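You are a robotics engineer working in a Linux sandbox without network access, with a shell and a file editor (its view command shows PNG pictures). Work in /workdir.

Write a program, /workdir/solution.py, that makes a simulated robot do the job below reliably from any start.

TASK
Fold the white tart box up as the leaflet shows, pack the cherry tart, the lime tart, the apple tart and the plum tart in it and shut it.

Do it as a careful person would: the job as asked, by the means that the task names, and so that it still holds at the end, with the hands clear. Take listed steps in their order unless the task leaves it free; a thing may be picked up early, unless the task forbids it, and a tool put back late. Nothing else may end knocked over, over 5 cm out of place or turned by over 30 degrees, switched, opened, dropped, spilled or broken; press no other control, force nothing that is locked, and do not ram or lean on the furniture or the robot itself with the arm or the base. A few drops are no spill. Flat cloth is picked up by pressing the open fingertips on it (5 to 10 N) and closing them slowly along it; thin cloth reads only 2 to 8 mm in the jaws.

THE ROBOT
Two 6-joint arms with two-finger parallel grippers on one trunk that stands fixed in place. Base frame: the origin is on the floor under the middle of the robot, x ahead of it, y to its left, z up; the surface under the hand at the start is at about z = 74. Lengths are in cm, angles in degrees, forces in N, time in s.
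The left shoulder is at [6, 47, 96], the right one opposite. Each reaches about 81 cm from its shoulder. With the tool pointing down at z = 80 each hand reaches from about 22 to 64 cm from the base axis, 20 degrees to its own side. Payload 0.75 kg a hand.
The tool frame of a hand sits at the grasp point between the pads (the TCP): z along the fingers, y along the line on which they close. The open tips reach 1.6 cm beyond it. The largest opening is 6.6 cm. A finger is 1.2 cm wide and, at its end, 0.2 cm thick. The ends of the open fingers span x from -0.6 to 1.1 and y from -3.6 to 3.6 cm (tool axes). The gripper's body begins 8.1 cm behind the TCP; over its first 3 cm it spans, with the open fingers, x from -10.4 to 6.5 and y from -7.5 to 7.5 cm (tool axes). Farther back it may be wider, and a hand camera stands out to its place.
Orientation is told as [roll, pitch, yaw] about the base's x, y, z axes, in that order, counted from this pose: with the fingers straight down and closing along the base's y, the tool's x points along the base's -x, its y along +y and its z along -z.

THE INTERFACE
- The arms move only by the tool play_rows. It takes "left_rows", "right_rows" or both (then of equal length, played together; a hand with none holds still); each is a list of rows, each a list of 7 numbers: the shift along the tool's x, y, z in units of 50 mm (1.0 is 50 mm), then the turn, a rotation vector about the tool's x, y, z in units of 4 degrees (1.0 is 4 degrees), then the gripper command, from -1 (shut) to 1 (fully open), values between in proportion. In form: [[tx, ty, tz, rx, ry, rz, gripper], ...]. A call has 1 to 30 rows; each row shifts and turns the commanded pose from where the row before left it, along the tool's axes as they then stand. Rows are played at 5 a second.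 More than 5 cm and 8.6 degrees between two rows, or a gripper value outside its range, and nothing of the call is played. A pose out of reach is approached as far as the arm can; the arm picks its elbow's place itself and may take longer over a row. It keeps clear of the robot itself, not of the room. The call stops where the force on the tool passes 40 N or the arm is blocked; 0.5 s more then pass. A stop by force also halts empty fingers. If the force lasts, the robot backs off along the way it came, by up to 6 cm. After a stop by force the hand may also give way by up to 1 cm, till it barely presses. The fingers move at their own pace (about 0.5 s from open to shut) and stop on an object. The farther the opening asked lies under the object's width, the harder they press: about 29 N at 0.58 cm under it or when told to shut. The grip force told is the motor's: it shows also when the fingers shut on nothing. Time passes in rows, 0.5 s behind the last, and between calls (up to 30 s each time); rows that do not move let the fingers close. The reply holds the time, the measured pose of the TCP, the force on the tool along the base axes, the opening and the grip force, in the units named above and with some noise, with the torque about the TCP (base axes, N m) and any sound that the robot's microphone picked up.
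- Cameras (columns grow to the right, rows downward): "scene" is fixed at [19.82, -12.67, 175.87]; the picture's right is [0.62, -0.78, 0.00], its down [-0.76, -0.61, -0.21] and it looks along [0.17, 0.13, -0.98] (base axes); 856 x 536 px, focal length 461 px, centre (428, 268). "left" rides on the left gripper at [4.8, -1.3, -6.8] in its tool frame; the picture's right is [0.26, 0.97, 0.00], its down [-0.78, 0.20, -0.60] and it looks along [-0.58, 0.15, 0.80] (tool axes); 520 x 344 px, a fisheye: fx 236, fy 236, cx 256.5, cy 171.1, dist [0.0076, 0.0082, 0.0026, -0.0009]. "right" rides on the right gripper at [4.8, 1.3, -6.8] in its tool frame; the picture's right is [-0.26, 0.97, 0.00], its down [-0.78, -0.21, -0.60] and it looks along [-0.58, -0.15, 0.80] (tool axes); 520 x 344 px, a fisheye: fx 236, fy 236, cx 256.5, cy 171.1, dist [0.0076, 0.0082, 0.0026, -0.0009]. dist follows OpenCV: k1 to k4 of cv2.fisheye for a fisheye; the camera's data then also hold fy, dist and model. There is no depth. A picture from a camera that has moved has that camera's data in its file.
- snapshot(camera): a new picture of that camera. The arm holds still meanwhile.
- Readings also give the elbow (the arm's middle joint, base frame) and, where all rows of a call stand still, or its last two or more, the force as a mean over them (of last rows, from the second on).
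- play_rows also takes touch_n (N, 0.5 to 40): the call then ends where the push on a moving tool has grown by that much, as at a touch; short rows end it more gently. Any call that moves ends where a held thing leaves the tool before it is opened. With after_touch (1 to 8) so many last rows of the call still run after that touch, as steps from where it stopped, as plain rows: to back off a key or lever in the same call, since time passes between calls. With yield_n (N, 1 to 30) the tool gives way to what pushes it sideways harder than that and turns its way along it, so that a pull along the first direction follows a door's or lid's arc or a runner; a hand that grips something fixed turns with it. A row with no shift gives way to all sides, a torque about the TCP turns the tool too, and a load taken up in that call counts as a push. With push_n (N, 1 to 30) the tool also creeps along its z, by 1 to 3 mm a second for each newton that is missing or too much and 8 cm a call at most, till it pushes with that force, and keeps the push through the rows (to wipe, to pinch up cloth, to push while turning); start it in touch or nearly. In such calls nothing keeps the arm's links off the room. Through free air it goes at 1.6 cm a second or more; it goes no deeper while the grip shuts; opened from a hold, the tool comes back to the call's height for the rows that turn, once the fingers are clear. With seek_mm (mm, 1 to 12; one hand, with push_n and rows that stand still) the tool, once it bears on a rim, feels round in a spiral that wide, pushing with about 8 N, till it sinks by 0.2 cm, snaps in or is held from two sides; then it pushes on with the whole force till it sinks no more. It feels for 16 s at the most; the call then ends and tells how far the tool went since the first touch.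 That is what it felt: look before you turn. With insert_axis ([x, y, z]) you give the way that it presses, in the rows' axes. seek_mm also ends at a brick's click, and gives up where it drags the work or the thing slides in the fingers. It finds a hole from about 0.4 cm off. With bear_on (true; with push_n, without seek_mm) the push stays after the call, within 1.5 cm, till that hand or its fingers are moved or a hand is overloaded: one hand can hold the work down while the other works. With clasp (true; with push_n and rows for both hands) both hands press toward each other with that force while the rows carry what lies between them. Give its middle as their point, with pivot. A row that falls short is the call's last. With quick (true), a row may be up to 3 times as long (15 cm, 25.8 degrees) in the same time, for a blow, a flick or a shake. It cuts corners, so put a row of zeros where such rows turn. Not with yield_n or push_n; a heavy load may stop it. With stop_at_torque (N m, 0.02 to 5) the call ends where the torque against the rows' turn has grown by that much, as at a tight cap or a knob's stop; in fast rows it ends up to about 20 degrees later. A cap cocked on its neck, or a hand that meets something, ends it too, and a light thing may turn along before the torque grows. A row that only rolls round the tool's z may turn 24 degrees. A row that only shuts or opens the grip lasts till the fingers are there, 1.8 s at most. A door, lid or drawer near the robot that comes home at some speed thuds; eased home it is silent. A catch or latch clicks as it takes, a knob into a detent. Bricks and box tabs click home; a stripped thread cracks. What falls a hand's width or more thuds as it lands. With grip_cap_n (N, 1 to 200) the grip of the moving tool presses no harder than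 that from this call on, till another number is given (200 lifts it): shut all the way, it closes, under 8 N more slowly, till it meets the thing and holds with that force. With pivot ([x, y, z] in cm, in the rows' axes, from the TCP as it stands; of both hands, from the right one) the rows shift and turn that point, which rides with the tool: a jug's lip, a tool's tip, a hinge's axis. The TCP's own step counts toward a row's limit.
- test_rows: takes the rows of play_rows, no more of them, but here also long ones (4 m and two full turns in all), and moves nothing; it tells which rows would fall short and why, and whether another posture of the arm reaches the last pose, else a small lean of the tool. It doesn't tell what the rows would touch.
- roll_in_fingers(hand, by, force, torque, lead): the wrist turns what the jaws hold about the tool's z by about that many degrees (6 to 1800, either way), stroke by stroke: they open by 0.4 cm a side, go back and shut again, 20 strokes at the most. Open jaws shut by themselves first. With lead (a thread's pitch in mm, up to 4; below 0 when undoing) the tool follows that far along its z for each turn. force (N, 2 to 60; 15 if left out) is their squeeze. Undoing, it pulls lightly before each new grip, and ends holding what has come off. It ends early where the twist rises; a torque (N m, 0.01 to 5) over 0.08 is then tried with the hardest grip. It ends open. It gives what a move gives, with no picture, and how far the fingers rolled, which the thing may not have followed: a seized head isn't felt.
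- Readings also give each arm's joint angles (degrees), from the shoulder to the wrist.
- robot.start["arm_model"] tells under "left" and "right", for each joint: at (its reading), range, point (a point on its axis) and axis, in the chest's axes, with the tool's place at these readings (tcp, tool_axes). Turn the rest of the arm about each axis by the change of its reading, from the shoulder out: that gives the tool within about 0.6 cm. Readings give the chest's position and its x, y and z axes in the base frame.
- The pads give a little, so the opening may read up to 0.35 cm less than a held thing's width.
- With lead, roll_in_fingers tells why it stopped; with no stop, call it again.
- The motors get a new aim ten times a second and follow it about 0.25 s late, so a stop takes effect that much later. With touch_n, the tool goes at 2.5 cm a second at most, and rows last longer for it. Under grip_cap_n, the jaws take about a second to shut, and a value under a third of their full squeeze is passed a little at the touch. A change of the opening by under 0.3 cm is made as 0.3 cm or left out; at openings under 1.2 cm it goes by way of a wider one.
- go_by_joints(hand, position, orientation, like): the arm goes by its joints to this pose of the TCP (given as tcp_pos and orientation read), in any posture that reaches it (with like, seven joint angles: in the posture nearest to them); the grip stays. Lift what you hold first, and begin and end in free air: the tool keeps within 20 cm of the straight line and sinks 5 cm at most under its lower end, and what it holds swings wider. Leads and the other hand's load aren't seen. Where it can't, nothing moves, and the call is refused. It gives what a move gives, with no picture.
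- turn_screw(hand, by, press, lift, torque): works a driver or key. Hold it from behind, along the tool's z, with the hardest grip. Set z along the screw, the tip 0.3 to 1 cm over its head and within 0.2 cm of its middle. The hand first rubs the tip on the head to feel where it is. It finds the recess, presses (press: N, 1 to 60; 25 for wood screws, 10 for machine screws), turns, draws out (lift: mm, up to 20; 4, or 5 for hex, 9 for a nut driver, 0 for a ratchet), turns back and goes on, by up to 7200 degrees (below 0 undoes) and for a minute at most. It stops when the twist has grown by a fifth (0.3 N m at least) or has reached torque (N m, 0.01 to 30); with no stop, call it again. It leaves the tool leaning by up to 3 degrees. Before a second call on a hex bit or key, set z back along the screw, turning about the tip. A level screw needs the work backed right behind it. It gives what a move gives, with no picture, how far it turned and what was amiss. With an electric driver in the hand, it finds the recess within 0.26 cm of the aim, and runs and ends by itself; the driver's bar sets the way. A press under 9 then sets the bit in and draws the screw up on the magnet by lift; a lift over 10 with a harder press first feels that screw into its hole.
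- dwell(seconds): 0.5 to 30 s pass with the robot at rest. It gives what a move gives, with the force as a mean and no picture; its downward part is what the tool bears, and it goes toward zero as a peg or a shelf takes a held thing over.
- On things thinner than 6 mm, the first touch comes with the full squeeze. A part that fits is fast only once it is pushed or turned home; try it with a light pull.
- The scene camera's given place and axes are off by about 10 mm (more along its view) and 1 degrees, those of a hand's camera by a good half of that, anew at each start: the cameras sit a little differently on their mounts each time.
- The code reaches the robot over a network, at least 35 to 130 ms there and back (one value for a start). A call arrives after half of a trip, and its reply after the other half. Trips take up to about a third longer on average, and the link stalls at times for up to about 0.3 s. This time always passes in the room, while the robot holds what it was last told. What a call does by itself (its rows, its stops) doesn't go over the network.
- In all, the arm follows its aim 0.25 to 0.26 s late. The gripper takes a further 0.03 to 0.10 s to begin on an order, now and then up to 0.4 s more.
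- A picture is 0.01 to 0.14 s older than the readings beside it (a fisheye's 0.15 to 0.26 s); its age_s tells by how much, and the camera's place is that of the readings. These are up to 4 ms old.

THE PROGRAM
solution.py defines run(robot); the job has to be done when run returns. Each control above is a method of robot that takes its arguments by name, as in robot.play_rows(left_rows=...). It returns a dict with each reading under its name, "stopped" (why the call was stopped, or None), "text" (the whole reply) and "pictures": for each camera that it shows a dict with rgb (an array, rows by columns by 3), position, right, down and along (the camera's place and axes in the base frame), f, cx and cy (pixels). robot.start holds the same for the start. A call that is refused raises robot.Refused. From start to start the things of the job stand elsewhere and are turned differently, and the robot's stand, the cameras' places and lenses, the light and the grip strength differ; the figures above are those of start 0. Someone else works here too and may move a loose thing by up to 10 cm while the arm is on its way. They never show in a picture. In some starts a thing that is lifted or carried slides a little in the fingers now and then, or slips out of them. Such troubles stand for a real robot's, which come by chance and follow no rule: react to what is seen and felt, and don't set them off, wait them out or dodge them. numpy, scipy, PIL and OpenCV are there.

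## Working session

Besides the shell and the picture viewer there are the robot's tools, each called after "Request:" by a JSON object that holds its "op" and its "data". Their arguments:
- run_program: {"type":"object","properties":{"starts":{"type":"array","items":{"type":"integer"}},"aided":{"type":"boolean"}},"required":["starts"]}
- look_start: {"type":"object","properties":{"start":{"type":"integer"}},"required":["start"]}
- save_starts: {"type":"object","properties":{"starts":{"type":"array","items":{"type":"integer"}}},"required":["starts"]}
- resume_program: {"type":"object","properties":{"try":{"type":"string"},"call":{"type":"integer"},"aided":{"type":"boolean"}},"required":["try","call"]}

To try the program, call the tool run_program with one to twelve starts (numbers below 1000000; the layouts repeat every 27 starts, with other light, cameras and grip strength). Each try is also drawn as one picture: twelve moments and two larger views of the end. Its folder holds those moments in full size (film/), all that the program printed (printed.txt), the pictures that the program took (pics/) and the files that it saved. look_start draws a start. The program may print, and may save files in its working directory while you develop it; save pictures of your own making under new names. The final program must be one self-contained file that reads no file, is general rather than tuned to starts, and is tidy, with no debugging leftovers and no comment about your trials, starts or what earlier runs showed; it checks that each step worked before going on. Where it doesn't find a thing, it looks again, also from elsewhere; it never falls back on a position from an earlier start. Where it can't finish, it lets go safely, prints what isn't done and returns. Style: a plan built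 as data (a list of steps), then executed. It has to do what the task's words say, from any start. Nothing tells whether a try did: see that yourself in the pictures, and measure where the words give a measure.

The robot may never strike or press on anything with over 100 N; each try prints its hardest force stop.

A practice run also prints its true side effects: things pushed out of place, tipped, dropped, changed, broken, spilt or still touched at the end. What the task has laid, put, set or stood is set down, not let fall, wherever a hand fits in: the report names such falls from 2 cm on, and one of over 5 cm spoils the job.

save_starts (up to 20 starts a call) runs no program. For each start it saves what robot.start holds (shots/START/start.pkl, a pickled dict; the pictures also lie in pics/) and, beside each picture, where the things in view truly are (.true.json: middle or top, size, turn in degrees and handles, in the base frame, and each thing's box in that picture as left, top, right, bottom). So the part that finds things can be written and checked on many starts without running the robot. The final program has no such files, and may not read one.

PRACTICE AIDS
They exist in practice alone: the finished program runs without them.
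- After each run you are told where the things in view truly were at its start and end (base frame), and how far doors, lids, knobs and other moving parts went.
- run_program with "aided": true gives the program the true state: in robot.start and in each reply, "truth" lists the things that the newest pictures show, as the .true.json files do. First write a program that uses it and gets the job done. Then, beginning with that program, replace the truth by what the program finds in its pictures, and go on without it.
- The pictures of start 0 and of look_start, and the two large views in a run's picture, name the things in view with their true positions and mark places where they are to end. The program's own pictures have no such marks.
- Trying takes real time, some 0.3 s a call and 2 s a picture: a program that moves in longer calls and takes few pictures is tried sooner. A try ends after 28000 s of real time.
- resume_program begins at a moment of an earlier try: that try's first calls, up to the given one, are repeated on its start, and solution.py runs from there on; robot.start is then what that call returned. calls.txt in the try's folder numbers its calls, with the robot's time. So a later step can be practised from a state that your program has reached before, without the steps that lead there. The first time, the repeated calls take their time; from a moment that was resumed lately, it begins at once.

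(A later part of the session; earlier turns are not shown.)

```bash
cd /workdir/src && cat c_see.py c_tart.py d_job.py
```

```text
from b_arm import *  # dev


# ---------------------------------------------------------------- seeing the box

CUT_WORTH = 25    # so many pixels of white are worth one pixel's length of a cut edge
SHOW = 0  # dev


class Stand:
    """The stand of the scene camera, which sits a little off its given place."""

    def __init__(self):
        self.errors = np.zeros(6)
        self.spread = np.diag(np.r_[[1.3] * 3, [1.2] * 3] ** 2)

    @staticmethod
    def camera_pose(camera, p, R, errors):
        return camera[0] + errors[:3], expm(np.radians(errors[3:])) @ camera[1]


class View(Camera):
    """A picture sorted into white card and brown wood, seen from where its carrier really holds the camera.

    `own` is what is left for this picture alone: a shift, a turn and the pixels by which white spills over.
    """

    OWN_DOUBT = np.r_[[0.06] * 3, [0.002] * 3, 0.5]

    def __init__(self, picture, carrier):
        super().__init__(picture)
        self.smooth = rgb = cv2.GaussianBlur(self.rgb.astype(np.float32), (0, 0), 0.7)
        red, self.blue = rgb[..., 0], np.ascontiguousarray(rgb[..., 2])
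        ratio = (self.blue + 2) / (red + 2)
        plain = np.abs(rgb[..., 1] - (red + self.blue) / 2) < 0.12 * red + 6
        self.card = np.clip((ratio - 0.55) / 0.15, 0, 1) * np.clip((self.blue - 45) / 25, 0, 1) * plain
        self.wood = np.clip((0.6 - ratio) / 0.12, 0, 1) * np.clip((red - 35) / 25, 0, 1)
        filled = cv2.morphologyEx(self.blue, cv2.MORPH_CLOSE, np.ones((9, 9)))
        on_card = cv2.morphologyEx(self.card, cv2.MORPH_CLOSE, np.ones((9, 9)))
        self.cut = cv2.GaussianBlur(np.clip(((filled - self.blue) / (filled + 10) - 0.1) / 0.3, 0, 1) * on_card, (0, 0), 1.5)
        self.carrier = carrier
        self.read = (self.at, self.R), getattr(carrier, 'p', None), getattr(carrier, 'R', None)
        self.place(carrier.errors, np.zeros(7))
        nudged = [carrier.camera_pose(*self.read, carrier.errors + 0.01 * e) for e in np.eye(len(carrier.errors))]
        self.by_errors = np.array([np.r_[at - self.at, logm(R @ self.R.T)] for at, R in nudged]).T / 0.01

    def place(self, errors, own):
        at, R = self.carrier.camera_pose(*self.read, errors)
        self.own, self.at, self.R = own, at + own[:3], expm(own[3:6]) @ R

    def outline(self, box):
        """Points of the box at which white should end in this picture, their pixels, normals and panels."""
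        frames = box.frames
        points, outward, owner = [], [], []
        for index, (name, slab) in enumerate(SLABS.items()):
            R, t = frames[name]
            face = CARD if (self.at - t) @ R[:, 2] > CARD / 2 else 0.0
            points.append((slab.points + face * Z) @ R.T + t)
            outward.append(np.c_[slab.outward @ R.T, np.cross(slab.outward, Z) @ R.T])
            owner += [index] * len(slab.points)
        points, outward, owner = np.vstack(points), np.vstack(outward), np.array(owner)
        pixels = self.project(points)
        tangent = self.project(points + 0.05 * outward[:, 3:]) - pixels
        normals = tangent[:, ::-1] * [1, -1] / (np.linalg.norm(tangent, axis=1, keepdims=True) + 1e-9)
        away = self.project(points + 0.05 * outward[:, :3]) - pixels
        normals *= np.sign((normals * away).sum(axis=1, keepdims=True))
        keep = ((pixels > 4) & (pixels < np.array(self.blue.shape[::-1]) - 5)).all(axis=1)
        points, pixels, normals, owner = points[keep], pixels[keep], normals[keep], owner[keep]
        probes = self.rays(np.vstack([pixels + k * normals for k in (-0.05, -2, 0.5, 2)]))
        depth, white = (a.reshape(4, -1) for a in box.trace(self.at, probes))
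        seen = np.abs(depth[0] - np.linalg.norm(points - self.at, axis=1)) < 0.5
        keep = seen & white[1] & ~white[2] & ~white[3]
        return points[keep], pixels[keep], normals[keep], owner[keep]

    def along_cuts(self, box, names):
        """The length, in pixels, over which dark lines on white lie where these panels show their cut edges."""
        points, along = [], []
        for name in names:
            (R, t), slab = box.frames[name], SLABS[name]
            places = (slab.points[slab.cut] + CARD / 2 * Z) @ R.T + t
            outward = slab.outward[slab.cut] @ R.T
            shown = ((self.at - places) * outward).sum(axis=1) > 0
            points.append(places[shown])
            along.append(np.cross(outward[shown], R[:, 2]))
        points, along = np.vstack(points), np.vstack(along)
        if not len(points):
            return 0.0
        pixels, reach = self.project(points), np.linalg.norm(points - self.at, axis=1)
        seen = box.trace(self.at, (points - self.at) / reach[:, None])[0] > reach - 0.3
        return (sample(self.cut, [pixels])[0] * seen) @ np.linalg.norm(self.project(points + 0.5 * along) - pixels, axis=1)

    def find_edges(self, pixels, normals, reach):
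        """How many pixels out along each normal white gives way to brown, and how clearly."""
        steps = np.arange(-reach - 3, reach + 8)
        lines = pixels[:, None] + steps[:, None] * normals[:, None]
        blue, card, wood = (sample(image, lines) for image in (self.blue, self.card, self.wood))
        n = 2 * reach + 1
        drop = blue[:, :-2] - blue[:, 2:]
        brown = np.max([wood[:, k:k + n] for k in range(4, 10)], axis=0)
        clear = np.clip(drop[:, 2:2 + n] / (blue[:, 1:1 + n] + 20), 0, 1) * card[:, 1:1 + n] * brown
        peak = (drop[:, 2:2 + n] >= drop[:, 1:1 + n]) & (drop[:, 2:2 + n] >= drop[:, 3:3 + n])
        best = (clear * peak * np.exp(-(steps[3:3 + n] / reach) ** 2)).argmax(axis=1)
        rows = np.arange(len(best))
        a, b, c = (drop[rows, best + k] for k in (1, 2, 3))
        offset = best - reach + np.clip((a - c) / (2 * (a - 2 * b + c) - 1e-6), -0.5, 0.5)
        return offset, (clear * peak)[rows, best] > 0.15


def fit(box, views, doubt, reaches=(30, 20, 14, 9, 6, 4, 3, 3), learn=False):
    """The box that lays its outline best on the pictures, and the share of that outline that was found.

    doubt: how far 'place' (cm), 'yaw' and each named crease (degrees) may be from what `box` says.
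    With learn, a good fit also teaches the arms and the stand their errors.
    """
    names = [name for name in CREASES if doubt.get(name)]
    moved = np.array([[name in carried_by(panel) for name in names] for panel in PANELS], float)
    carriers = list(dict.fromkeys(view.carrier for view in views))
    means = ([np.r_[box.x, box.y, box.yaw, [box.fold[name] for name in names]]]
             + [carrier.errors for carrier in carriers] + [np.zeros(7) for _ in views])
    spreads = ([np.diag(np.r_[doubt['place'], doubt['place'], doubt['yaw'], [doubt[name] for name in names]] ** 2.0)]
               + [carrier.spread for carrier in carriers] + [np.diag(View.OWN_DOUBT ** 2) for _ in views])
    ends = np.cumsum([len(mean) for mean in means])
    part = {key: slice(end - len(mean), end) for key, mean, end in zip(['box'] + carriers + views, means, ends)}
    start, firmness = np.concatenate(means), np.linalg.inv(block_diag(*spreads))
    state = start
    for reach in reaches:
        H, g = firmness.copy(), firmness @ (start - state)
        frames, found, expected = box.frames, 0, 0
        for view in views:
            view.place(state[part[view.carrier]], state[part[view]])
            points, pixels, normals, owner = view.outline(box)
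            if len(points) < 5:
                continue
            offset, clear = view.find_edges(pixels, normals, reach if view.fisheye else max(reach // 2, 3))
            offset -= view.own[6]
            slope = np.stack([((view.project(points + 0.01 * e) - pixels) * normals).sum(axis=1) / 0.01
                              for e in (X, Y, Z)], axis=1)
            J = np.zeros((len(points), len(state)))
            J[:, :2] = slope[:, :2]
            J[:, 2] = np.radians(np.cross(points - box.point(0, 0), slope)[:, 2])
            for j, name in enumerate(names):
                (R, t), (_, crease, way, _) = frames[name], PANELS[name]
                lever = points - (R @ [*crease, CARD / 2] + t)
                J[:, 3 + j] = np.radians(np.cross(lever @ R, slope @ R) @ np.cross([*way, 0], Z)) * moved[owner, j]
            by_camera = np.c_[-slope, -np.cross(points - view.at, slope)]
            J[:, part[view]] = np.c_[by_camera, np.ones(len(points))]
            J[:, part[view.carrier]] = by_camera @ view.by_errors
            scale = reach / 4 if view.fisheye else max(reach / 8, 0.6)
            weight = clear / (1 + (offset / scale) ** 2) / (2 * scale) ** 2
            H += J.T @ (J * weight[:, None])
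            g += J.T @ (offset * weight)
            bare = (sample(view.card + view.wood, [pixels - 3 * normals, pixels + 3 * normals]) > 0.5).all(axis=0)
            found += (bare & clear & (np.abs(offset) < 2)).sum()
            expected += bare.sum()
        state = state + np.linalg.solve(H, g)
        box = Box(*state[:3], box.fold | dict(zip(names, state[3:])))
    share, spread = found / max(expected, 40), np.linalg.inv(H)
    for view in views:
        view.place(state[part[view.carrier]], state[part[view]])
    if learn and share > 0.6:
        for carrier in carriers:
            carrier.errors, carrier.spread = state[part[carrier]], spread[part[carrier], part[carrier]]
    return box, share


def search(box, views, turns, within):
    """The place on the table, and the one of these yaws, at which the box's shape matches the pictures best."""
    cell, half = 0.5, 36
    ticks = np.arange(-half, half + cell, cell)
    wide = np.arange(-half - within, half + within + cell, cell)

    def ground(steps):
        x, y = np.meshgrid(box.x + steps, box.y + steps, indexing='ij')
        return np.stack([x, y, np.full_like(x, TABLE)], axis=-1)

    seen = {view: sample(view.card - view.wood, view.project(ground(wide))) for view in views}
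    best = (-np.inf, box)
    for yaw in turns:
        turned, score = Box(box.x, box.y, yaw, box.fold), 0
        for view in views:
            white = turned.trace(view.at, (ground(ticks) - view.at).reshape(-1, 3))[1]
            shape = white.reshape(len(ticks), -1).astype(np.float32)
            ring = cv2.dilate(shape, np.ones((9, 9))) - shape
            score += cv2.matchTemplate(seen[view], shape - ring, cv2.TM_CCORR)
        i, j = np.unravel_index(score.argmax(), score.shape)
        if score[i, j] > best[0]:
            best = score[i, j], Box(box.x - within + i * cell, box.y - within + j * cell, yaw, box.fold)
    return best[1]


def sweep(name, *span):
    """Folds of one crease to try."""
    return [{name: angle} for angle in range(*span)]


def scan(box, views, folds, edge):
    """The box with the one of these folds that matches the pictures best. edge: where the table begins."""
    moving = [panel for panel in PANELS if set(folds[0]) & set(carried_by(panel))]
    trials = [box.but(fold) for fold in folds]
    scores = np.zeros(len(trials))
    corners = np.vstack([SLABS[panel].points[::4] @ R.T + t for trial in trials[::3] + trials[-1:]
                         for panel, (R, t) in trial.frames.items() if panel in moving])
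    for view in views:
        pixels = view.project(corners)
        low = np.maximum(pixels.min(axis=0) - 6, 0)
        high = np.minimum(pixels.max(axis=0) + 6, np.array(view.blue.shape[::-1]) - 1)
        if (high - low).min() < 4:
            continue
        pitch = max(np.sqrt(np.prod(high - low) / 5000), 1)
        pixels = np.stack(np.meshgrid(*(np.arange(a, b, pitch) for a, b in zip(low, high))), axis=-1)
        ahead = view.on_level(pixels, TABLE)[..., 0]
        evidence = (sample(view.card, pixels) * ((ahead > edge + 1) & (ahead < 62)) - sample(view.wood, pixels)).ravel()
        rays = view.rays(pixels).reshape(-1, 3)
        rest_depth, rest_white = box.trace(view.at, rays, [panel for panel in PANELS if panel not in moving])
        for k, trial in enumerate(trials):
            depth, white = trial.trace(view.at, rays, moving)
            scores[k] += evidence[np.where(depth < rest_depth, white, rest_white)].sum() * pitch ** 2
            scores[k] += CUT_WORTH * view.along_cuts(trial, moving)
    if SHOW: print(np.round(scores - scores.min()).astype(int))  # dev
    return trials[scores.argmax()]
from c_see import *  # dev


# ---------------------------------------------------------------- seeing the tarts

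TARTS = ('cherry', 'lime', 'apple', 'plum')
TART_RADIUS, TART_HEIGHT, FILLING = 2.65, 1.8, 1.6


def ramp(value, low, high):
    return np.clip((value - low) / (high - low), 0, 1)


class Ground:
    """A grid of places on the table, and maps over it."""

    def __init__(self, low, high, cell):
        self.low, self.cell = np.array(low), cell
        self.places = np.stack(np.meshgrid(*(np.arange(a, b, cell) for a, b in zip(low, high)), indexing='ij'), axis=-1)

    def at(self, image, points):
        """A map's values at these points."""
        return sample(image, ((np.atleast_2d(points)[None, :, :2] - self.low) / self.cell)[..., ::-1])[0]

    def best(self, image):
        return self.places.reshape(-1, 2)[image.argmax()]

    def distance_to(self, mask):
        return self.cell * cv2.distanceTransform(np.uint8(~mask), cv2.DIST_L2, cv2.DIST_MASK_PRECISE)

    def off(self, point):
        return np.linalg.norm(self.places - point[:2], axis=-1)

    def under(self, boxes):
        """The places that any of these boxes covers."""
        mask = np.zeros(self.places.shape[:2], np.uint8)
        for box in boxes:
            for name, (R, t) in box.frames.items():
                corners = np.array(PANELS[name][3]) @ R[:2, :2].T + t[:2]
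                cv2.fillConvexPoly(mask, np.int32(np.round((corners - self.low) / self.cell))[:, ::-1].copy(), 1)
        return mask > 0

    def mean(self, image, inner, outer):
        """The mean of a map over a ring about each place."""
        steps = np.arange(-int(outer / self.cell) - 1, int(outer / self.cell) + 2) * self.cell
        radius = np.hypot(*np.meshgrid(steps, steps))
        ring = ((radius >= inner) & (radius <= outer)).astype(np.float32)
        return cv2.filter2D(image.astype(np.float32), -1, ring / ring.sum(), borderType=cv2.BORDER_CONSTANT)

    def looks(self, view, z):
        """How much each place at height z looks like each tart's filling, like bare 'table' or 'card', or has 'colour'."""
        pixels = view.project(np.dstack([self.places, np.full(self.places.shape[:2], TABLE + z)]))
        logs = sample(np.log(view.smooth + 12), pixels)
        usual = np.median(np.log(view.smooth[view.wood >= min(view.wood.max(), 0.9)] + 12), axis=0)
        wood = sample(view.wood, pixels) * ramp(np.abs((logs - usual) @ np.float32([-1, 1, 0])), 0.2, 0.1)
        around = cv2.GaussianBlur(np.dstack([logs * wood[..., None], wood]), (0, 0), 4 / self.cell)
        light, green, blue = (logs - (around[..., :3] + 0.03 * usual) / (around[..., 3:] + 0.03)).transpose(2, 0, 1)
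        green, blue = green - light, blue - light
        looks = {'cherry': (ramp(-green, 0.05, 0.3) * ramp(blue + green / 2 - light / 3, 0.55, 0.35)
                            * ramp(light - green / 6, 0.3, 0.15)),
                 'plum': ramp(0.3 * blue - green, 0.2, 0.5) * ramp(blue + green / 2, 0.1, 0.3),
                 'lime': ramp(green - blue / 3, 0.12, 0.28) * ramp(light, -0.7, -0.5),
                 'apple': (ramp(light + green, 0.1, 0.26) * ramp(blue, 0.85, 0.65) * ramp(green, 0.33, 0.26)
                           * ramp(green - blue / 5, -0.01, 0.04)),
                 'table': ramp(np.abs(green), 0.16, 0.08) * ramp(np.abs(blue), 0.35, 0.2) * ramp(np.abs(light), 0.5, 0.3),
                 'card': sample(view.card, pixels),
                 'colour': ramp(np.ptp(logs, axis=-1), 0.35, 0.6)}
        return {name: look * (logs.min(axis=-1) > 2) for name, look in looks.items()}

    def likeness(self, looks, name):
        """How well this tart would explain the picture at each place: 1 at best."""
        alone = ramp(self.mean(looks['table'] + looks['card'], 3.2, 4.4), 0.1, 0.5)
        return (self.mean(looks[name], 0, 2.0) - 2 * self.mean(looks[name], 3.2, 4.4)) * alone


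TABLETOP = Ground((18, -52), (84, 52), 0.25)


def locate_tart(view, name, near, least=0.7):
    """The middle of a tart that a picture shows whole, not far from this place; None if it shows none."""
    ground = Ground(near[:2] - 16, near[:2] + 16, 0.125)
    looks = ground.looks(view, FILLING)
    likeness = ground.likeness(looks, name)
    if likeness.max() < least:
        return None
    middle = ground.best(likeness)
    for _ in range(4):
        weight = looks[name] * (ground.off(middle) < TART_RADIUS + 0.2)
        middle = (ground.places * weight[..., None]).sum(axis=(0, 1)) / weight.sum()
    return middle


def locate_on_card(view, near):
    """The middle of whichever tart stands on white card at about this place; None if the picture shows none."""
    ground = Ground(near - 6, near + 6, 0.125)
    colour = ground.looks(view, FILLING)['colour']
    likeness = (ground.mean(colour, 0, 2.5) - ground.mean(colour, 2.8, 3.3)) * (ground.off(near) < 2)
    if SHOW: print(likeness.max())  # dev
    return ground.best(likeness) if likeness.max() > 0.55 else None
from c_tart import *  # dev
log = print  # dev


# ---------------------------------------------------------------- looking and getting about

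TIP_X, TIP_HALF, TIP_Z = 0.45, 0.5, 1.6
SIGN = {'left': 1, 'right': -1}
APART = 2.5    # the least gap between the hands
TRUST = 0.45    # the least share of the box's outline that has to be found in the pictures


def facing(camera_heading, lean_heading=0.0, lean=0.0):
    """Tool axes with the hand's camera tipped toward one heading and the fingers leaning toward another."""
    return rot(heading(lean_heading - 90), lean) @ rot(Z, camera_heading) @ TOOL_DOWN


def fingertip(R, finger=0, width=0.0):
    """The lowest place of a finger's end (finger: +1 or -1 along the tool's y, 0 for between them)."""
    return np.array([TIP_X - TIP_HALF * np.clip(R[2, 0] / 0.05, -1, 1), finger * width / 2, TIP_Z])


def raised(pose, z):
    """The same pose with the TCP no lower than z."""
    return Pose(np.r_[pose.p[:2], max(pose.p[2], z)], pose.R, (0, 0, 0), pose.width)


class Stance:
    """A way to hold the hand, in the box's axes: where its camera looks, and where and how far its fingers lean."""

    def __init__(self, box, look, toward=0.0, lean=0.0):
        self.box, self.R = box, facing(box.bearing(look), box.bearing(toward), lean)

    def at(self, u, v, z, width, finger=(0, 0, 0), push=(0, 0, 0), command=None, rows=1):
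        """The end of the finger on the side `finger` (or the place between the two) is at (u, v, z)."""
        which = np.sign(np.round(self.R[:, 1] @ self.box.R @ finger, 3))
        return Pose(self.box.point(u, v, z), self.R, fingertip(self.R, which, width),
                    width if command is None else command, self.box.R @ push, rows)


class Job:
    """The robot, and what it knows of the box."""

    def __init__(self, robot):
        self.robot = robot
        self.arms = Arms(robot)
        self.stand = Stand()
        self.box = None
        self.edge = None
        self.tarts = {}    # where the loose tarts stand on the table
        self.packed = {}    # (u, v) of those in the box
        self.elbow_room = None    # how far each place on the table is from anything in the way

    def hand(self, end):
        """The hand that is nearer to the box's front (end = 1) or to its lid (end = -1)."""
        return 'left' if end == self.box.flip else 'right'

    def bench(self, toward_front=2.0, whole=False):
        """A place for the box where the hands reach it. whole: with its near panels over the table as well."""
        x = max(self.edge + 14, 39.5) if whole else np.clip(self.edge + 9, 39.5, 41)
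        return Box(x, toward_front * self.box.flip, 180 * round(self.box.yaw / 180))

    def tip(self, side):
        """(u, v, z) of the place between a hand's fingertips."""
        p, R = self.arms[side].true_pose()
        return self.box.local(p + R @ fingertip(R))

    def view(self, camera):
        picture = self.robot.snapshot(camera=camera)['pictures'][camera]
        return View(picture, self.stand if camera == 'scene' else self.arms[camera])

    def match(self, box, views, scans):
        """The box near this one that fits the pictures best, and the share of its outline that was found."""
        doubt = {name: 1.5 for name, angle in box.fold.items() if abs(angle) > 2} | {'place': 1.5, 'yaw': 3}
        doubt |= {name: 6 for folds in scans for name in folds[0]}
        for reaches in ((24, 16, 10, 6), (10, 6, 4, 3, 3)):
            for folds in scans:
                box = scan(box, views, folds, self.edge)
            box, share = fit(box, views, doubt, reaches)
        log('   SEE', np.array([box.x, box.y, box.yaw]), {k: round(float(v), 1) for k, v in box.fold.items() if abs(v) > .9}, round(share, 2))  # log
        return box, share

    def look(self, views, scans=()):
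        """Bring the box up to date from new pictures. scans: lists of folds to try, for what may have moved far."""
        box, share = self.match(self.box, views, scans)
        if share < TRUST + 0.1:
            views = views + [self.view('scene')]
            found = search(self.box, views, self.box.yaw + np.arange(-32, 33, 4), 13)
            box, share = max((box, share), self.match(found, views, scans), key=lambda result: result[1])
        if share < TRUST:
            raise Stopped('the box is not to be seen as it should be')
        self.box = box

    def room(self, side, way):
        """The least room that a hand has on its way, from the box and from the other hand."""
        other = self.arms[OTHER[side]]
        least = np.inf
        for p, R, width, *_ in way:
            middles, radii = hand_spheres(p, R, width)
            least = min(least, (self.box.distance(middles) - radii).min(),
                        hand_gap((p, R, width), (*other.want, other.width)) + 1 - APART, ease(side, p, R) + 2)
        return least

    def way_to(self, side, pose):
        """Poses that take a hand to `pose` over whatever is in between."""
        arm = self.arms[side]
        here = Pose(*arm.want, (0, 0, 0))
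        best = (-np.inf, None)
        for z in TABLE + np.array([8, 11, 14, 18, 22, 27]):
            up, over = raised(here, z), raised(pose, z)
            over.swing = True
            way = ([up] if here.p[2] < z - 0.5 else []) + [over]
            room = self.room(side, arm.route(way, 3, 10)[int(max(z - here.p[2], 0) / 3):])
            way += [pose] if pose.p[2] < z else []
            if room > best[0] + 0.3:
                best = room, way
            if room > 1.5:
                break
        return best[1]

    def travel(self, **poses):
        """Take hands to these poses: together, or one after the other where they would come too close."""
        pace = {'step': 4.5, 'turn': 8}
        for side in poses:
            self.arms[side].trim = np.zeros(3)
        ways = {side: self.way_to(side, pose) for side, pose in poses.items()}
        if len(ways) == 2:
            one, two = (self.arms[side].route(way, **pace) for side, way in ways.items())
            if min(hand_gap(one[min(i, len(one) - 1)][:3], two[min(i, len(two) - 1)][:3])
                   for i in range(max(len(one), len(two)))) < APART:
                for side in sorted(ways, key=lambda side: -self.room(side, self.arms[side].route(ways[side], **pace))):
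                    self.travel(**{side: poses[side]})
                return
        self.arms.go(ways, rest=2, **pace)
        for side in ways:
            if self.arms[side].adrift:
                self.arms.anchor(side)

    def let_go(self):
        """Open both hands, lift them from wherever they are, and take up their commands anew."""
        for side, arm in self.arms.arm.items():
            for _ in range(3):
                here = Pose(*arm.want, (0, 0, 0), min(arm.opening + 1.2, WIDE), rows=2)
                back = Pose(here.p, here.R, (0, 0, 4), here.width)
                try:
                    self.arms.go({side: [here, back, raised(back, TABLE + 13)]}, step=1, rest=2)
                    self.arms.anchor(side)
                    break
                except Stopped:
                    continue

    def parked(self, side):
        """Out of the other hand's way, with the box in view."""
        point = np.array([27, 31 * SIGN[side], TABLE + 20])
        toward = self.box.point(0, 0) - point
        return Pose(point, facing(np.degrees(np.arctan2(toward[1], toward[0]))), width=WIDE)

    def park(self, *sides):
        poses = {side: self.parked(side) for side in sides}
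        poses = {side: pose for side, pose in poses.items() if np.linalg.norm(pose.p - self.arms[side].want[0]) > 2}
        if poses:
            self.travel(**poses)

    def survey(self, scans=()):
        """Look at the box from above both of its ends."""
        self.travel(**{self.hand(end): Stance(self.box, -90 * end, -90 * end, 10).at(-2, 11 * end, 13, WIDE)
                       for end in (1, -1)})
        self.look([self.view(side) for side in SIGN], scans)


def attempt(job, step, *arguments):
    """Carry out a step; where it is stopped or fails, let go and take it up again from what is then seen."""
    for tries_left in (3, 2, 1, 0):
        try:
            return step(job, *arguments)
        except Failed as trouble:
            log('   RETRY', trouble)  # log
            job.let_go()
            if not tries_left or not isinstance(trouble, Stopped):
                raise


def find_box(job):
    """Find the flat blank, and learn from it where the hands and the cameras really are."""
    pictures = job.robot.start['pictures']
    views = [View(pictures['scene'], job.stand)] + [View(pictures[side], job.arms[side]) for side in SIGN]
    doubt = {'place': 3, 'yaw': 6}
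    job.box, _ = fit(search(Box(45, 2, 0), views[:1], range(-90, 270, 6), 16), views[:1], doubt)
    middle = np.clip(job.box.point(0, -6)[1], -6, 6)
    for side in SIGN:
        job.arms.anchor(side)
    for x, y, z, camera, lean_heading, lean in ((33, 15, 11, -15, 0, 0), (44, 13, 9, -80, 0, 30),
                                                (37, 14, 9, -100, 180, 25), (48, 15, 11, -165, -45, 15)):
        job.travel(**{side: Pose([x, middle + y * sign, TABLE + z], facing(camera * sign, lean_heading * sign, lean))
                      for side, sign in SIGN.items()})
        views += [job.view(side) for side in SIGN]
    job.box, share = fit(job.box, views, doubt, (40, 30, 30, 20, 20, 14, 9, 6, 4, 3, 3), learn=True)
    log('   CAL', np.array([job.box.x, job.box.y, job.box.yaw]), round(share, 2), *(job.arms[h].errors.round(1) for h in SIGN))  # log


def review(job):
    """Look at the box afresh."""
    job.survey()
```

```bash
cd /workdir/src && cat e_ops.py f_roll.py h_lid.py x3.py
```

```text
from d_job import *  # dev


# ---------------------------------------------------------------- folding a panel that lies on the table

SPRING_KEEP, SPRING_BACK = 0.565, 13.0    # a crease keeps this share of what it is folded beyond so many degrees
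PINCH_FROM = 30
HARD = 20
LEVELS = (-2.3, -1.8, -2.8, -1.3, -3.3, -2.3, -3.8) * 2    # for each stroke, how the jaws start out tipped
LENGTH = {'side': 5.15, 'wing': 4.43, 'flap': 4.2, 'inner': 5.0}


def fold_for(rest):
    """How far a crease has to be folded to come to rest at this angle."""
    return rest / SPRING_KEEP + SPRING_BACK


class Crease:
    """Poses of a hand whose jaws close across a crease, with the inner finger on the panel that stays down."""

    def __init__(self, box, name, station, finger, lean=0):
        _, at, way, _ = PANELS[name]
        self.out = box.R @ [*way, 0]
        self.axis = np.cross(self.out, Z)
        self.origin = box.point(*np.where(way, at, station))
        self.level = tool(sin(lean) * self.axis - cos(lean) * Z, -finger * self.out)
        self.finger = finger

    def pose(self, inside, z, tilt, width, press=0.0, inward=0.0, command=None, share=0.0, rows=1):
        """The inner fingertip is `inside` the crease at height z, and the outer one is raised by `tilt` degrees."""
        R = rot(self.axis, tilt) @ self.level
        tip = fingertip(self.level, self.finger, width)
        point = self.origin - inside * self.out + z * Z
        across = np.array([0, -self.finger * width * share, 0])
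        return Pose(point + R @ across, R, tip + across, width if command is None else command,
                    -press * Z - inward * self.out, rows)


def stroke_moves(crease, length, angle, wanted, tilt, level):
    """One stroke that folds a panel from where it rests toward the angle wanted: a list of (poses, options).

    The inner finger pins the box down. The outer one takes the panel's edge along as the hand tips over,
    and, once the panel stands high enough not to slip off, draws it in.
    """
    span = length * cos(angle) + CARD / 2 * sin(angle)
    inside = min(WIDE - 0.6 - span, length + 0.2)
    height = length * sin(angle)
    press, under = 14, 0.8

    def width(tilt):
        return inside * cos(tilt) + np.sqrt(max(length ** 2 - (height + inside * sin(tilt)) ** 2, 0))

    def reached(tilt):
        return 90 + tilt + np.degrees(np.arcsin(min(inside * cos(tilt) / length, 1)))

    pinch = angle > PINCH_FROM and wanted > 130
    while not pinch and tilt > 5 and tilt + np.degrees(np.arcsin(min((height + inside * sin(tilt)) / length, 1))) > wanted:
        tilt -= 1
    start = [crease.pose(inside, height + 4, level, WIDE), crease.pose(inside, CARD + 0.4, level, WIDE, rows=2),
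             crease.pose(inside, CARD, level, WIDE, press, share=0.12, rows=3)]
    turn = [crease.pose(inside, CARD, level, inside + span, press, command=inside + span - under, share=0.12, rows=5)]
    turn += [crease.pose(inside, CARD, t, width(t), press, 2, width(t) - under) for t in tilt * np.array([0.22, 0.6, 1])]
    closed, draw = width(tilt), []
    if pinch:
        folded = min(wanted, reached(tilt))
        closed = min((inside * sin(folded) + CARD) / sin(folded - tilt), closed - under)
        draw = [crease.pose(inside, CARD, tilt, w, force, 2)
                for w, force in np.linspace((width(tilt) - under, 10), (closed, max(10, HARD * (folded > 135))), 6)]
        draw += [crease.pose(inside, CARD, tilt, closed, max(10, HARD * (folded > 135)), 2, closed - 0.4, rows=10 if folded > 135 else 2)]
    back = [crease.pose(inside, CARD, tilt, w, 5) for w in np.linspace(closed, WIDE, int((WIDE - closed) / 0.6) + 3)]
    back += [crease.pose(inside, 3, tilt * 0.7, WIDE), crease.pose(inside, 8, tilt * 0.3, WIDE)]
    return [(start, {}), (turn, {'grip_cap_n': 9 if pinch else 12}), (draw, {'grip_cap_n': 30}), (back, {})]


def crease_panel(job, name, rest, peak, end, station, bench):
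    """Fold a panel up from the table, stroke by stroke, until it stays at the angle `rest`."""
    side, length, bench = job.hand(end), LENGTH[name.strip('+-')], job.bench(bench, whole=name.endswith('-'))
    walls = [other for other in standing(job.box) if name not in carried_by(other)]
    ears = [other for other in CREASES if PANELS[other][0] == name and 'ear' in other]

    def merit(finger, lean=0, tilt=40, insides=(1, 4)):
        crease = Crease(job.box, name, station, finger, lean)
        least = 1.5
        for pose in [crease.pose(insides[0], CARD, -3, WIDE), crease.pose(insides[0], CARD, tilt, 5),
                     crease.pose(insides[0], CARD, tilt, WIDE), crease.pose(insides[1], CARD, tilt, 1.5)]:
            middles, radii = hand_spheres(pose.p, pose.R, pose.width)
            room = (job.box.distance(middles, walls) - radii).min() + 0.7
            least = min(least, ease(side, pose.p, pose.R), room)
        facing_box = np.sign(crease.level[:, 0] @ (crease.origin - job.box.point(0, -5)))
        return least + min(least, 0) * 3 + 0.3 * facing_box - abs(lean) / 20 + tilt / 12

    def inspect():
        job.park(OTHER[side])
        crease, views, angle = Crease(job.box, name, station, finger), [], job.box.fold[name]
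        outside, far_inside, over = (crease.pose(inside, 10.5, 0, WIDE) for inside in (-2, 15, 9))
        for pose in (outside if ease(side, outside.p, outside.R) > 0.3 else far_inside, over):
            job.travel(**{side: pose})
            views.append(job.view(side))
        job.look(views + [job.view(OTHER[side])],
                 [sweep(name, 0, 108, 3)] + [sweep(ear, -40, 9, 8) for ear in ears if angle > PINCH_FROM])
        return job.box.fold[name]

    drag_box(job, bench)
    finger = max((1, -1), key=merit)
    angle = inspect()
    for level in LEVELS:
        if angle > rest:
            return
        if not job.box.near(bench, 2.2):
            drag_box(job, bench)
            angle = inspect()
        inside = min(WIDE - 0.6 - length * cos(angle), length)
        choices = [(lean, tilt) for lean in (-18, -9, 0, 9, 18) for tilt in (32, 36, 40, 44)]
        lean, tilt = max(choices, key=lambda choice: merit(finger, *choice, (inside, inside))
                         - abs(choice[0]) / 15 * (angle < 10))
        log('   stroke', finger, lean, tilt, level, round(merit(finger, lean, tilt, (inside, inside)) - tilt / 12, 1))  # log
        crease = Crease(job.box, name, station, finger, lean)
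        for poses, options in stroke_moves(crease, length, angle, peak, tilt, level):
            if poses:
                job.arms.go({side: poses}, **options)
            if poses and 'grip_cap_n' in options: job.view(OTHER[side])  # log
        peak += 3 * (angle > PINCH_FROM + 25)
        angle = inspect()
    if angle <= rest:
        raise Failed(f'the {name} would not fold')


# ---------------------------------------------------------------- moving and holding the box

def drag_box(job, bench, slack=1):
    """Slide the box under the fingertips of both hands to this place."""
    press, friction = 8, 0.45
    spots = {1: (7.85, WALL) if job.box.fold['front'] > 80 else (11, CARD), -1: (-19, CARD)}
    for more in (0, 0, 0.5, 1):
        box = job.box
        if box.near(bench, slack + more):
            return

        def pressing(end, share, above, down=0.0, along=0.0):
            u, (v, z) = np.clip(42 - box.x, -3, 0), spots[end]
            moved = box.toward(bench, 1.07 * share)
            way = moved.R.T @ unit(bench.point(u, v) - box.point(u, v))
            return Stance(moved, -90 * end).at(u, v, z + above, 3, push=along * way - down * Z, rows=2)

        job.travel(**{job.hand(end): pressing(end, 0, 2.5) for end in spots})
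        job.arms.go({job.hand(end): [pressing(end, 0, 0.3), pressing(end, 0, 0, press)]
                     + [pressing(end, share, 0, press, friction * press) for share in np.linspace(0, 1, 6)]
                     + [pressing(end, 1, 0, press, friction * press), pressing(end, 1, 0, press),
                        pressing(end, 1, 0.5), pressing(end, 1, 11 - spots[end][1])] for end in spots}, rest=2)
        job.box = box.toward(bench, 1)
        job.look([job.view(side) for side in SIGN])
    if not job.box.near(bench, slack + 1.2):
        raise Failed('the box would not slide into reach')


def hold(job, end, v=5.0, lean=25, press=13):
    """Pin the box's floor down with the hand from that end."""
    stance, side = Stance(job.box, 0, -90 * end, lean), job.hand(end)

    def at(z, down=0.0):
        return stance.at(0, v * end, z, 1, (0, end, 0), -down * Z, rows=2)

    job.travel(**{side: at(2)})
    job.arms.go({side: [at(CARD + 0.3), at(CARD, press)]})


def fold_ear(job, end, sign):
    """Sweep an ear round with one fingertip, low down, and pinch it onto its side wall so that it stays in."""
    name = f"{'front' if end > 0 else 'back'} ear{'+' if sign > 0 else '-'}"
    side = job.hand(end)
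    mirror = np.array([sign, end, 1])
    wall = 8.15 + 5 * cos(job.box.fold['side' + name[-1]])

    def finger(u, v, z, lean, width=WIDE, push=(0, 0, 0), **more):
        stance = Stance(job.box, 90 * end, -90 * end, lean)
        return stance.at(*mirror * [u, v, z], width, (-sign, 0, 0), mirror * push, **more)

    bent = max(-job.box.fold[name], 0)
    start = wall + 2.4 + 5.9 * sin(bent), 7.8 + 4.5 * cos(bent)
    job.travel(**{side: finger(*start, 8, 40, 0.6)})
    job.arms.go({side: [finger(*start, 1.4, 40, 0.6), finger(8.2, 12.3, 1.4, 40, 1.5), finger(5.3, 11.0, 1.9, 40),
                        finger(4.2, 9.3, 2.3, 33), finger(4.0, 7.2, 2.3, 25, 6, (0, -1, 0)),
                        finger(4.6, 5.0, 2.2, 20, 5.2, (0, -1, 0))]}, step=1.5)
    job.view(job.hand(-end))  # log
    job.arms.go({side: [finger(5.5, 3.9, 2.0, 18, 4.1), finger(6.4, 3.4, 1.8, 18, 3), finger(7.2, 3.2, 1.8, 18, 2),
                        finger(7.8, 3.2, 1.8, 18, 1.2), finger(7.8, 3.2, 1.8, 18, 1.2, command=0.3, rows=3)]}, grip_cap_n=16)
    job.view(job.hand(-end))  # log
    job.arms.go({side: [finger(6.4, 3.2, 1.8, 18, 2.1, rows=2), finger(4.8, 3.6, 2.2, 18, 3.6, rows=2), finger(3.6, 5, 2.8, 18, 4.7, rows=2),
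                        finger(1.8, 6, 3.3, 18, 6.4, rows=3), finger(1.8, 6, 3.3, 18, 6.4), finger(2.2, 6.5, 5, 18), finger(2.5, 7, 10, 10)]}, step=2, rest=2)


def fold_ears(job, end):
    """Turn in both ears at one end of the box."""
    names = {sign: f"{'front' if end > 0 else 'back'} ear{'+' if sign > 0 else '-'}" for sign in (1, -1)}
    drag_box(job, job.bench())
    for _ in range(3):
        job.survey([sweep(name, -48, 116, 4) for name in names.values()])
        todo = [sign for sign, name in names.items() if job.box.fold[name] < (60 if end > 0 else 82)]
        if not todo:
            return
        job.park(job.hand(end))
        hold(job, -end)
        for sign in todo:
            fold_ear(job, end, sign)
    raise Failed('the ears would not stay in')
from e_ops import *  # dev


# ---------------------------------------------------------------- the front wall

LATCHED = {'front': 90, 'rim': 90, 'inner': 90}
UNLATCHED = [{'front': front, 'rim': rim, 'inner': inner}
             for front in range(0, 71, 10) for rim, inner in ((0, 28), (8, 45), (20, 60), (32, 72))]
SQUARE = {'side+': 89, 'side-': 89, 'front ear+': 90, 'front ear-': 90}
RIDGE = 5.6    # the rim's height while the tabs stand on their slots


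def astride(job, v, z, lean, width, push=(0, 0, 0), finger=-1, **more):
    """The front hand, closing across the front wall, with its inner (-1) or outer (1) fingertip at (v, z)."""
    return Stance(job.box, 0, -90, lean).at(3.4, v, z, width, (0, finger, 0), push, **more)


def raise_front(job):
    """Push the front wall upright, ending with the jaws open about it and the inner wall."""
    side, fold = job.hand(1), job.box.fold

    def lifting(radius, angle, lean, width, finger):
        return astride(job, 8.15 + radius * cos(angle), 0.15 + radius * sin(angle), lean, width,
                       (0, -2.5 * sin(angle), 2.5 * cos(angle)), finger)

    if fold['front'] < 25:
        job.travel(**{side: astride(job, 22, 6, 40, 0.1)})
        way = [astride(job, v, z, 40, 0.1) for v, z in ((20.3, 2.4), (19.1, 0.9), (17.6, 0.9))]
        way += [lifting(8.7, angle, lean, width, -1) for angle, lean, width in
                ((12, 40, 0.1), (25, 42, 0.1), (40, 45, 2), (55, 45, 4), (70, 45, 5), (85, 45, 5), (100, 45, 5))]
    else:
        way = [lifting(4.2, angle, 42, WIDE, 1) for angle in np.linspace(fold['front'] - 18, 75, 5)]
        job.travel(**{side: Pose(way[0].p, way[0].R, (0, 0, 6), WIDE)})
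    job.arms.go({side: way}, step=1.2, grip_cap_n=200)
    job.view(OTHER[side])  # log


def roll_over(job):
    """Turn the inner wall down over the ears, and pinch it to the front wall."""
    side = job.hand(1)

    def rolling(v, z, lean, outside, push):
        return astride(job, v, z, lean, (outside - v) / cos(lean), push)

    way = [rolling(5.2, 8.1, 43, 9.1, (0, -2, -3))] if job.box.fold['front'] < 25 else []
    job.arms.go({side: way + [rolling(4.4, 6.8, 35, 9.0, (0, -1, -4)), rolling(4.1, 5.4, 22, 8.9, (0, 0, -4))]}, step=1)
    job.view(OTHER[side])  # log
    job.arms.go({side: [rolling(4.4, 3.6, 10, 8.75, (0, 1, -4)), rolling(5.2, 2.5, 3, 8.55, (0, 1, -5))]}, step=0.6, rest=1)
    job.view(OTHER[side])  # log
    for _ in range(6):
        z = max(job.tip(side)[2] - 2, 1.3)
        width = job.arms[side].opening
        job.arms.go({side: [astride(job, 6, z + 0.5, 0, 2.4, (0, 0, -5), command=min(width, 2.4), rows=2),
                            astride(job, 7.3, z, 0, 1.0, (0, 0, -6), command=0, rows=8)][width < 2.6:]})
        job.view(OTHER[side])  # log
        if job.arms[side].opening < 1.1:
            job.arms.go({side: [astride(job, 7.3, 1.5, 0, 1.0, (0, 0, -2), command=0.9, rows=3)]})
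            return
        width = job.arms[side].opening + 0.6
        job.arms.go({side: [astride(job, 8.5 - width, max(job.tip(side)[2] - 0.8, 2), 0, width, rows=3)]}, rest=1)
    raise Stopped('the inner wall would not go down over the ears')


def press_rim(job):
    """While the front hand pinches the wall, press on its rim with the other till both tabs have clicked."""
    side, stance, clicks = job.hand(-1), Stance(job.box, 120, 30, 35), job.arms.clicks
    job.arms.go({side: [raised(Pose(*job.arms[side].want, (0, 0, 0)), TABLE + 8), stance.at(-5, -5, 9, 0),
                        stance.at(-6.5, 3, 9, 0), stance.at(-5.3, 7.6, 7.5, 0)]}, rest=1)
    v = job.tip(OTHER[side])[1] - 0.25
    for _ in range(3):
        job.arms.settle(side, stance.at(-5.3, v, RIDGE + 1, 0), step=1)
        job.arms.go({side: [stance.at(-5.3, v, RIDGE, 0, rows=3), stance.at(-5.3, v, RIDGE, 0, push=-3 * Z, rows=2)]}, rest=1)
        for force in (10, 17, 23, 28):
            job.arms.go({side: [stance.at(-5.3, v, RIDGE, 0, push=-force * Z, rows=4)]}, rest=1)
            job.view(side)  # log
            _, reached, z = job.tip(side)
            if z < RIDGE - 0.6 or force > 20 and job.arms.clicks >= clicks + 2:
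                break
        job.arms.go({side: [stance.at(-5.3, reached, z, 0, rows=3), stance.at(-5.3, reached, RIDGE + 1.5, 0)]}, step=1)
        if job.arms.clicks >= clicks + 2:
            break
        v += 0.45 * np.sign(v - reached)
    job.arms.go({side: [stance.at(-6, 6, 9, 0), stance.at(-5, -4, 12, 0)],
                 OTHER[side]: [astride(job, 6.5, 1.8, 0, 2.7, rows=5), astride(job, 6.5, 9, 0, 2.7)]}, step=2, rest=2)


def roll_front(job):
    """Fold the front wall up and its inner wall down over the ears, until the tabs hold."""
    for _ in range(4):
        job.survey([UNLATCHED + [LATCHED]])
        if job.box.fold['rim'] > 65:
            job.box = job.box.but(LATCHED | SQUARE)
            return
        if job.box.fold['front'] < 5:
            drag_box(job, job.bench())
        job.park(job.hand(1))
        hold(job, -1, 5.5, 30)
        raise_front(job)
        roll_over(job)
        press_rim(job)
    raise Failed('the front wall would not latch')
from g_pack import *  # dev


# ---------------------------------------------------------------- the lid

TUCK = 112
LID_REACH = 20.35    # from the back wall's crease to the flap's, with both flat
SHUT = {'back': 89, 'lid': 92, 'flap': 87}


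def lid_folds(job):
    """Folds of the back wall and the lid to try."""
    flap = min(job.box.fold['flap'], 60)
    return [{'back': back, 'lid': lid, 'flap': flap} for back in range(0, 91, 10) for lid in range(0, min(back + 25, 85), 12)] + [SHUT]


def lid_angle(box):
    """How far the lid's end has come round the back wall's crease."""
    R, t = box.frames['lid']
    _, v, z = box.local(R @ [0, -28.5, 0] + t)
    return np.degrees(np.arctan2(z, -8.15 - v))


def pinning(job, v, z, down=0.0):
    """The front hand, with the back of a finger on the rim."""
    return Stance(job.box, 0, -90, 55).at(1.5, v, z, 0.1, push=-down * Z, rows=2)


def pin_rim(job, other):
    """Pin the box by its rim, and bring the back hand to the pose `other`."""
    front = job.hand(1)
    job.travel(**{front: pinning(job, 6.8, 8), OTHER[front]: other})
    job.arms.go({front: [pinning(job, 6.8, 5.4), pinning(job, 6.8, 5.2, 14)]}, step=2, rest=1)


def raise_lid(job):
    """Swing the lid up by a wing, so that it stays high enough for a finger to get under it."""
    front, back = job.hand(1), job.hand(-1)
    start = lid_angle(job.box)

    def on_wing(angle, width, out=0.0):
        radius, depth = 14.6, 1.7 + out
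        return Stance(job.box, 90, 90, 44 - angle).at(-7.65, -8.15 - radius * cos(angle) + depth * sin(angle),
                                                      0.15 + radius * sin(angle) + depth * cos(angle), width)

    pin_rim(job, on_wing(start, 3, 5))
    job.arms.go({back: [on_wing(start, 3)]}, step=2, rest=1)
    job.arms.go({back: [on_wing(start, 0)] * 5 + [on_wing(angle, 0) for angle in np.linspace(start, 70, 15)]}, grip_cap_n=14)
    job.view(front)  # log
    job.arms.go({back: [on_wing(angle, 0) for angle in range(63, 27, -7)] + [on_wing(28, 2.5)] * 3 + [on_wing(28, 2.5, 4)]})
    job.view(front)  # log
    job.arms.go({front: [pinning(job, 6.8, 5.6), pinning(job, 8, 9)]}, step=2)
    job.box = job.box.but({'back': 25})


def pusher(job, v, z, lean, width, push=(0, 0, 0)):
    """The back hand, with its upper fingertip at (v, z)."""
    return Stance(job.box, 0, 90, lean).at(-1.5, v, z, width, (0, 1, 0), push)


def closing(job, angle):
    """The back hand with one finger behind the back wall and the other on the lid, which is folded by this angle."""
    return pusher(job, -8.3 + 6.1 * sin(angle), 5.35 + 6.1 * cos(angle), min(93 - angle, 60), 6.4,
                  (0, 1.5 * cos(angle), -1.5 * sin(angle)))


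def swing_lid(job):
    """Push the back wall upright and the lid most of the way over, while the front hand pins the box."""
    back, start = job.hand(-1), lid_angle(job.box)

    def lifting(radius, angle, along, lean, width):
        return pusher(job, -8.15 - radius * cos(angle), 0.15 + radius * sin(angle), lean, width,
                      (0, along * sin(angle), along * cos(angle)))

    def under_edge(angle, lean, off=0.0):
        slope = lean - 18
        return pusher(job, -8.15 - LID_REACH * cos(angle) + 3.5 * sin(slope) - off,
                      LID_REACH * sin(angle) - 3.5 * cos(slope) + 0.6 * off, lean, 0.1)

    if start < 42:
        way = [under_edge(start, 30, 3), under_edge(start, 32, 0.2), under_edge((start + 46) / 2, 42), under_edge(46, 47)]
        way += [lifting(17, 52, 1.5, 48, 3)]
    else:
        way = [lifting(17, min(start - 15, 55), 0, 48, 3)]
    way += [lifting(15, 65, 2, 52, 6.4), lifting(13, 78, 2, 56, 6.4)] + [closing(job, angle) for angle in (0, 15, 30)]
    pin_rim(job, Pose(way[0].p, way[0].R, (0, 0, 2), way[0].width))
    job.arms.go({back: way}, step=1.5, grip_cap_n=200)
    job.view(OTHER[back])  # log
    job.arms.go({back: [closing(job, angle) for angle in (38, 46, 54, 61)]}, step=1)
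    job.view(OTHER[back])  # log


def tuck_flap(job):
    """Pinch the flap in toward the lid, lead it down behind the front wall, and press the lid home."""
    front, back, flap = job.hand(1), job.hand(-1), job.box.fold['flap']

    def tucking(angle, fold, press=1.0, inward=0.0, above=0.0):
        def on_lid(s, out):
            return np.array([-8.15 + s * sin(angle) - out * cos(angle), 5.25 + s * cos(angle) + out * sin(angle) + above])
        upper = on_lid(np.interp(fold, (70, 110), (14.3, 13.5)), CARD / 2)
        lower = on_lid(15.25 + 2.3 * cos(fold) + CARD / 2 * sin(fold), CARD / 2 * cos(fold) - 2.3 * sin(fold))
        across = lower - upper
        lean = np.degrees(np.arctan2(-across[1], across[0]))
        return Stance(job.box, 0, -90, lean).at(1.5, *lower, np.linalg.norm(across), (0, 1, 0), (0, -inward, -press))

    def pressing(z, down=0.0):
        return Stance(job.box, 0, -90, 28).at(1.5, 6.0, z, 0.1, push=-down * Z, rows=3)

    job.arms.go({front: [pinning(job, 6.8, 5.9), pinning(job, 12, 7.5), pinning(job, 13, 13), tucking(66, flap, 0, above=4.5)]},
                step=2, rest=2)
    job.view(front)  # log
    job.arms.go({front: [tucking(64, flap, 0, above=1), tucking(66, flap)]}, step=1)
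    job.view(back)  # log
    job.arms.go({front: [tucking(66, fold, 1, 1.5) for fold in np.linspace(flap, TUCK, 5)[1:]]}, step=0.5)
    job.arms.settle(front, tucking(69, TUCK, 1, 1.5), within=0.25, step=0.5)
    job.view(back)  # log
    job.arms.go({front: [tucking(73, TUCK, 1, 1.5), tucking(79, TUCK - 4, 1, 1.5)],
                 back: [closing(job, 66), closing(job, 72)]}, step=0.5)
    job.view(back)  # log
    job.arms.go({back: [closing(job, 79)]}, step=0.5)
    tucked = tucking(79, TUCK - 4)
    job.arms.go({front: [Pose(tucked.p, tucked.R, (0, 0, 2)), Pose(tucked.p, tucked.R, (0, 0, 6))]}, step=1)
    job.view(front)  # log
    job.arms.go({back: [closing(job, 85), closing(job, 90), closing(job, 90)]}, step=0.3)
    job.view(front)  # log
    job.arms[front].trim = np.zeros(3)
    job.arms.go({front: [pressing(9.5), pressing(6.5), pressing(5.2, 4)]}, step=1)
    job.view(back)  # log
    job.arms.go({front: [pressing(5.6), pressing(12)], back: [pusher(job, -2.5, 6.5, 3, 6.4), pusher(job, -4, 12, 10, 6.4)]},
                step=2, rest=2)
    job.view(back)  # log


def shut_lid(job):
    """Bring the lid over and tuck its flap in, until it stays shut."""
    for _ in range(5):
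        job.travel(**{job.hand(1): Stance(job.box, -90, -90, 25).at(-2, 17, 13, WIDE),
                      job.hand(-1): Stance(job.box, 50, 50, 10).at(-11, -24, 19, WIDE)})
        job.look([job.view(side) for side in SIGN], [lid_folds(job)])
        if job.box.fold['back'] + job.box.fold['lid'] > 174:
            return
        if lid_angle(job.box) < 16:
            drag_box(job, job.bench(3.5))
            raise_lid(job)
        else:
            swing_lid(job)
            tuck_flap(job)
    raise Failed('the lid would not stay shut')
PLAN = [(find_box,), (scout,), (make_room,), (crease_panel, 'side-', 80, 147, 1, 6, 3.5), (crease_panel, 'inner', 22, 90, 1, 0, 3), (crease_panel, 'side+', 80, 147, 1, 6.3, 3.5),
        (fold_ears, 1), (fold_ears, -1), (roll_front,), (review,), *((pack, name) for name in TARTS), (review,),
        (crease_panel, 'flap', 45, 100, -1, 0, 2), (crease_panel, 'wing+', 86, 160, -1, -21, 2), (crease_panel, 'wing-', 86, 160, -1, -21, 2), (review,), (shut_lid,), (wait,)]
RESUME = None
def run(robot): dev_run(robot, PLAN, resume=RESUME)
```

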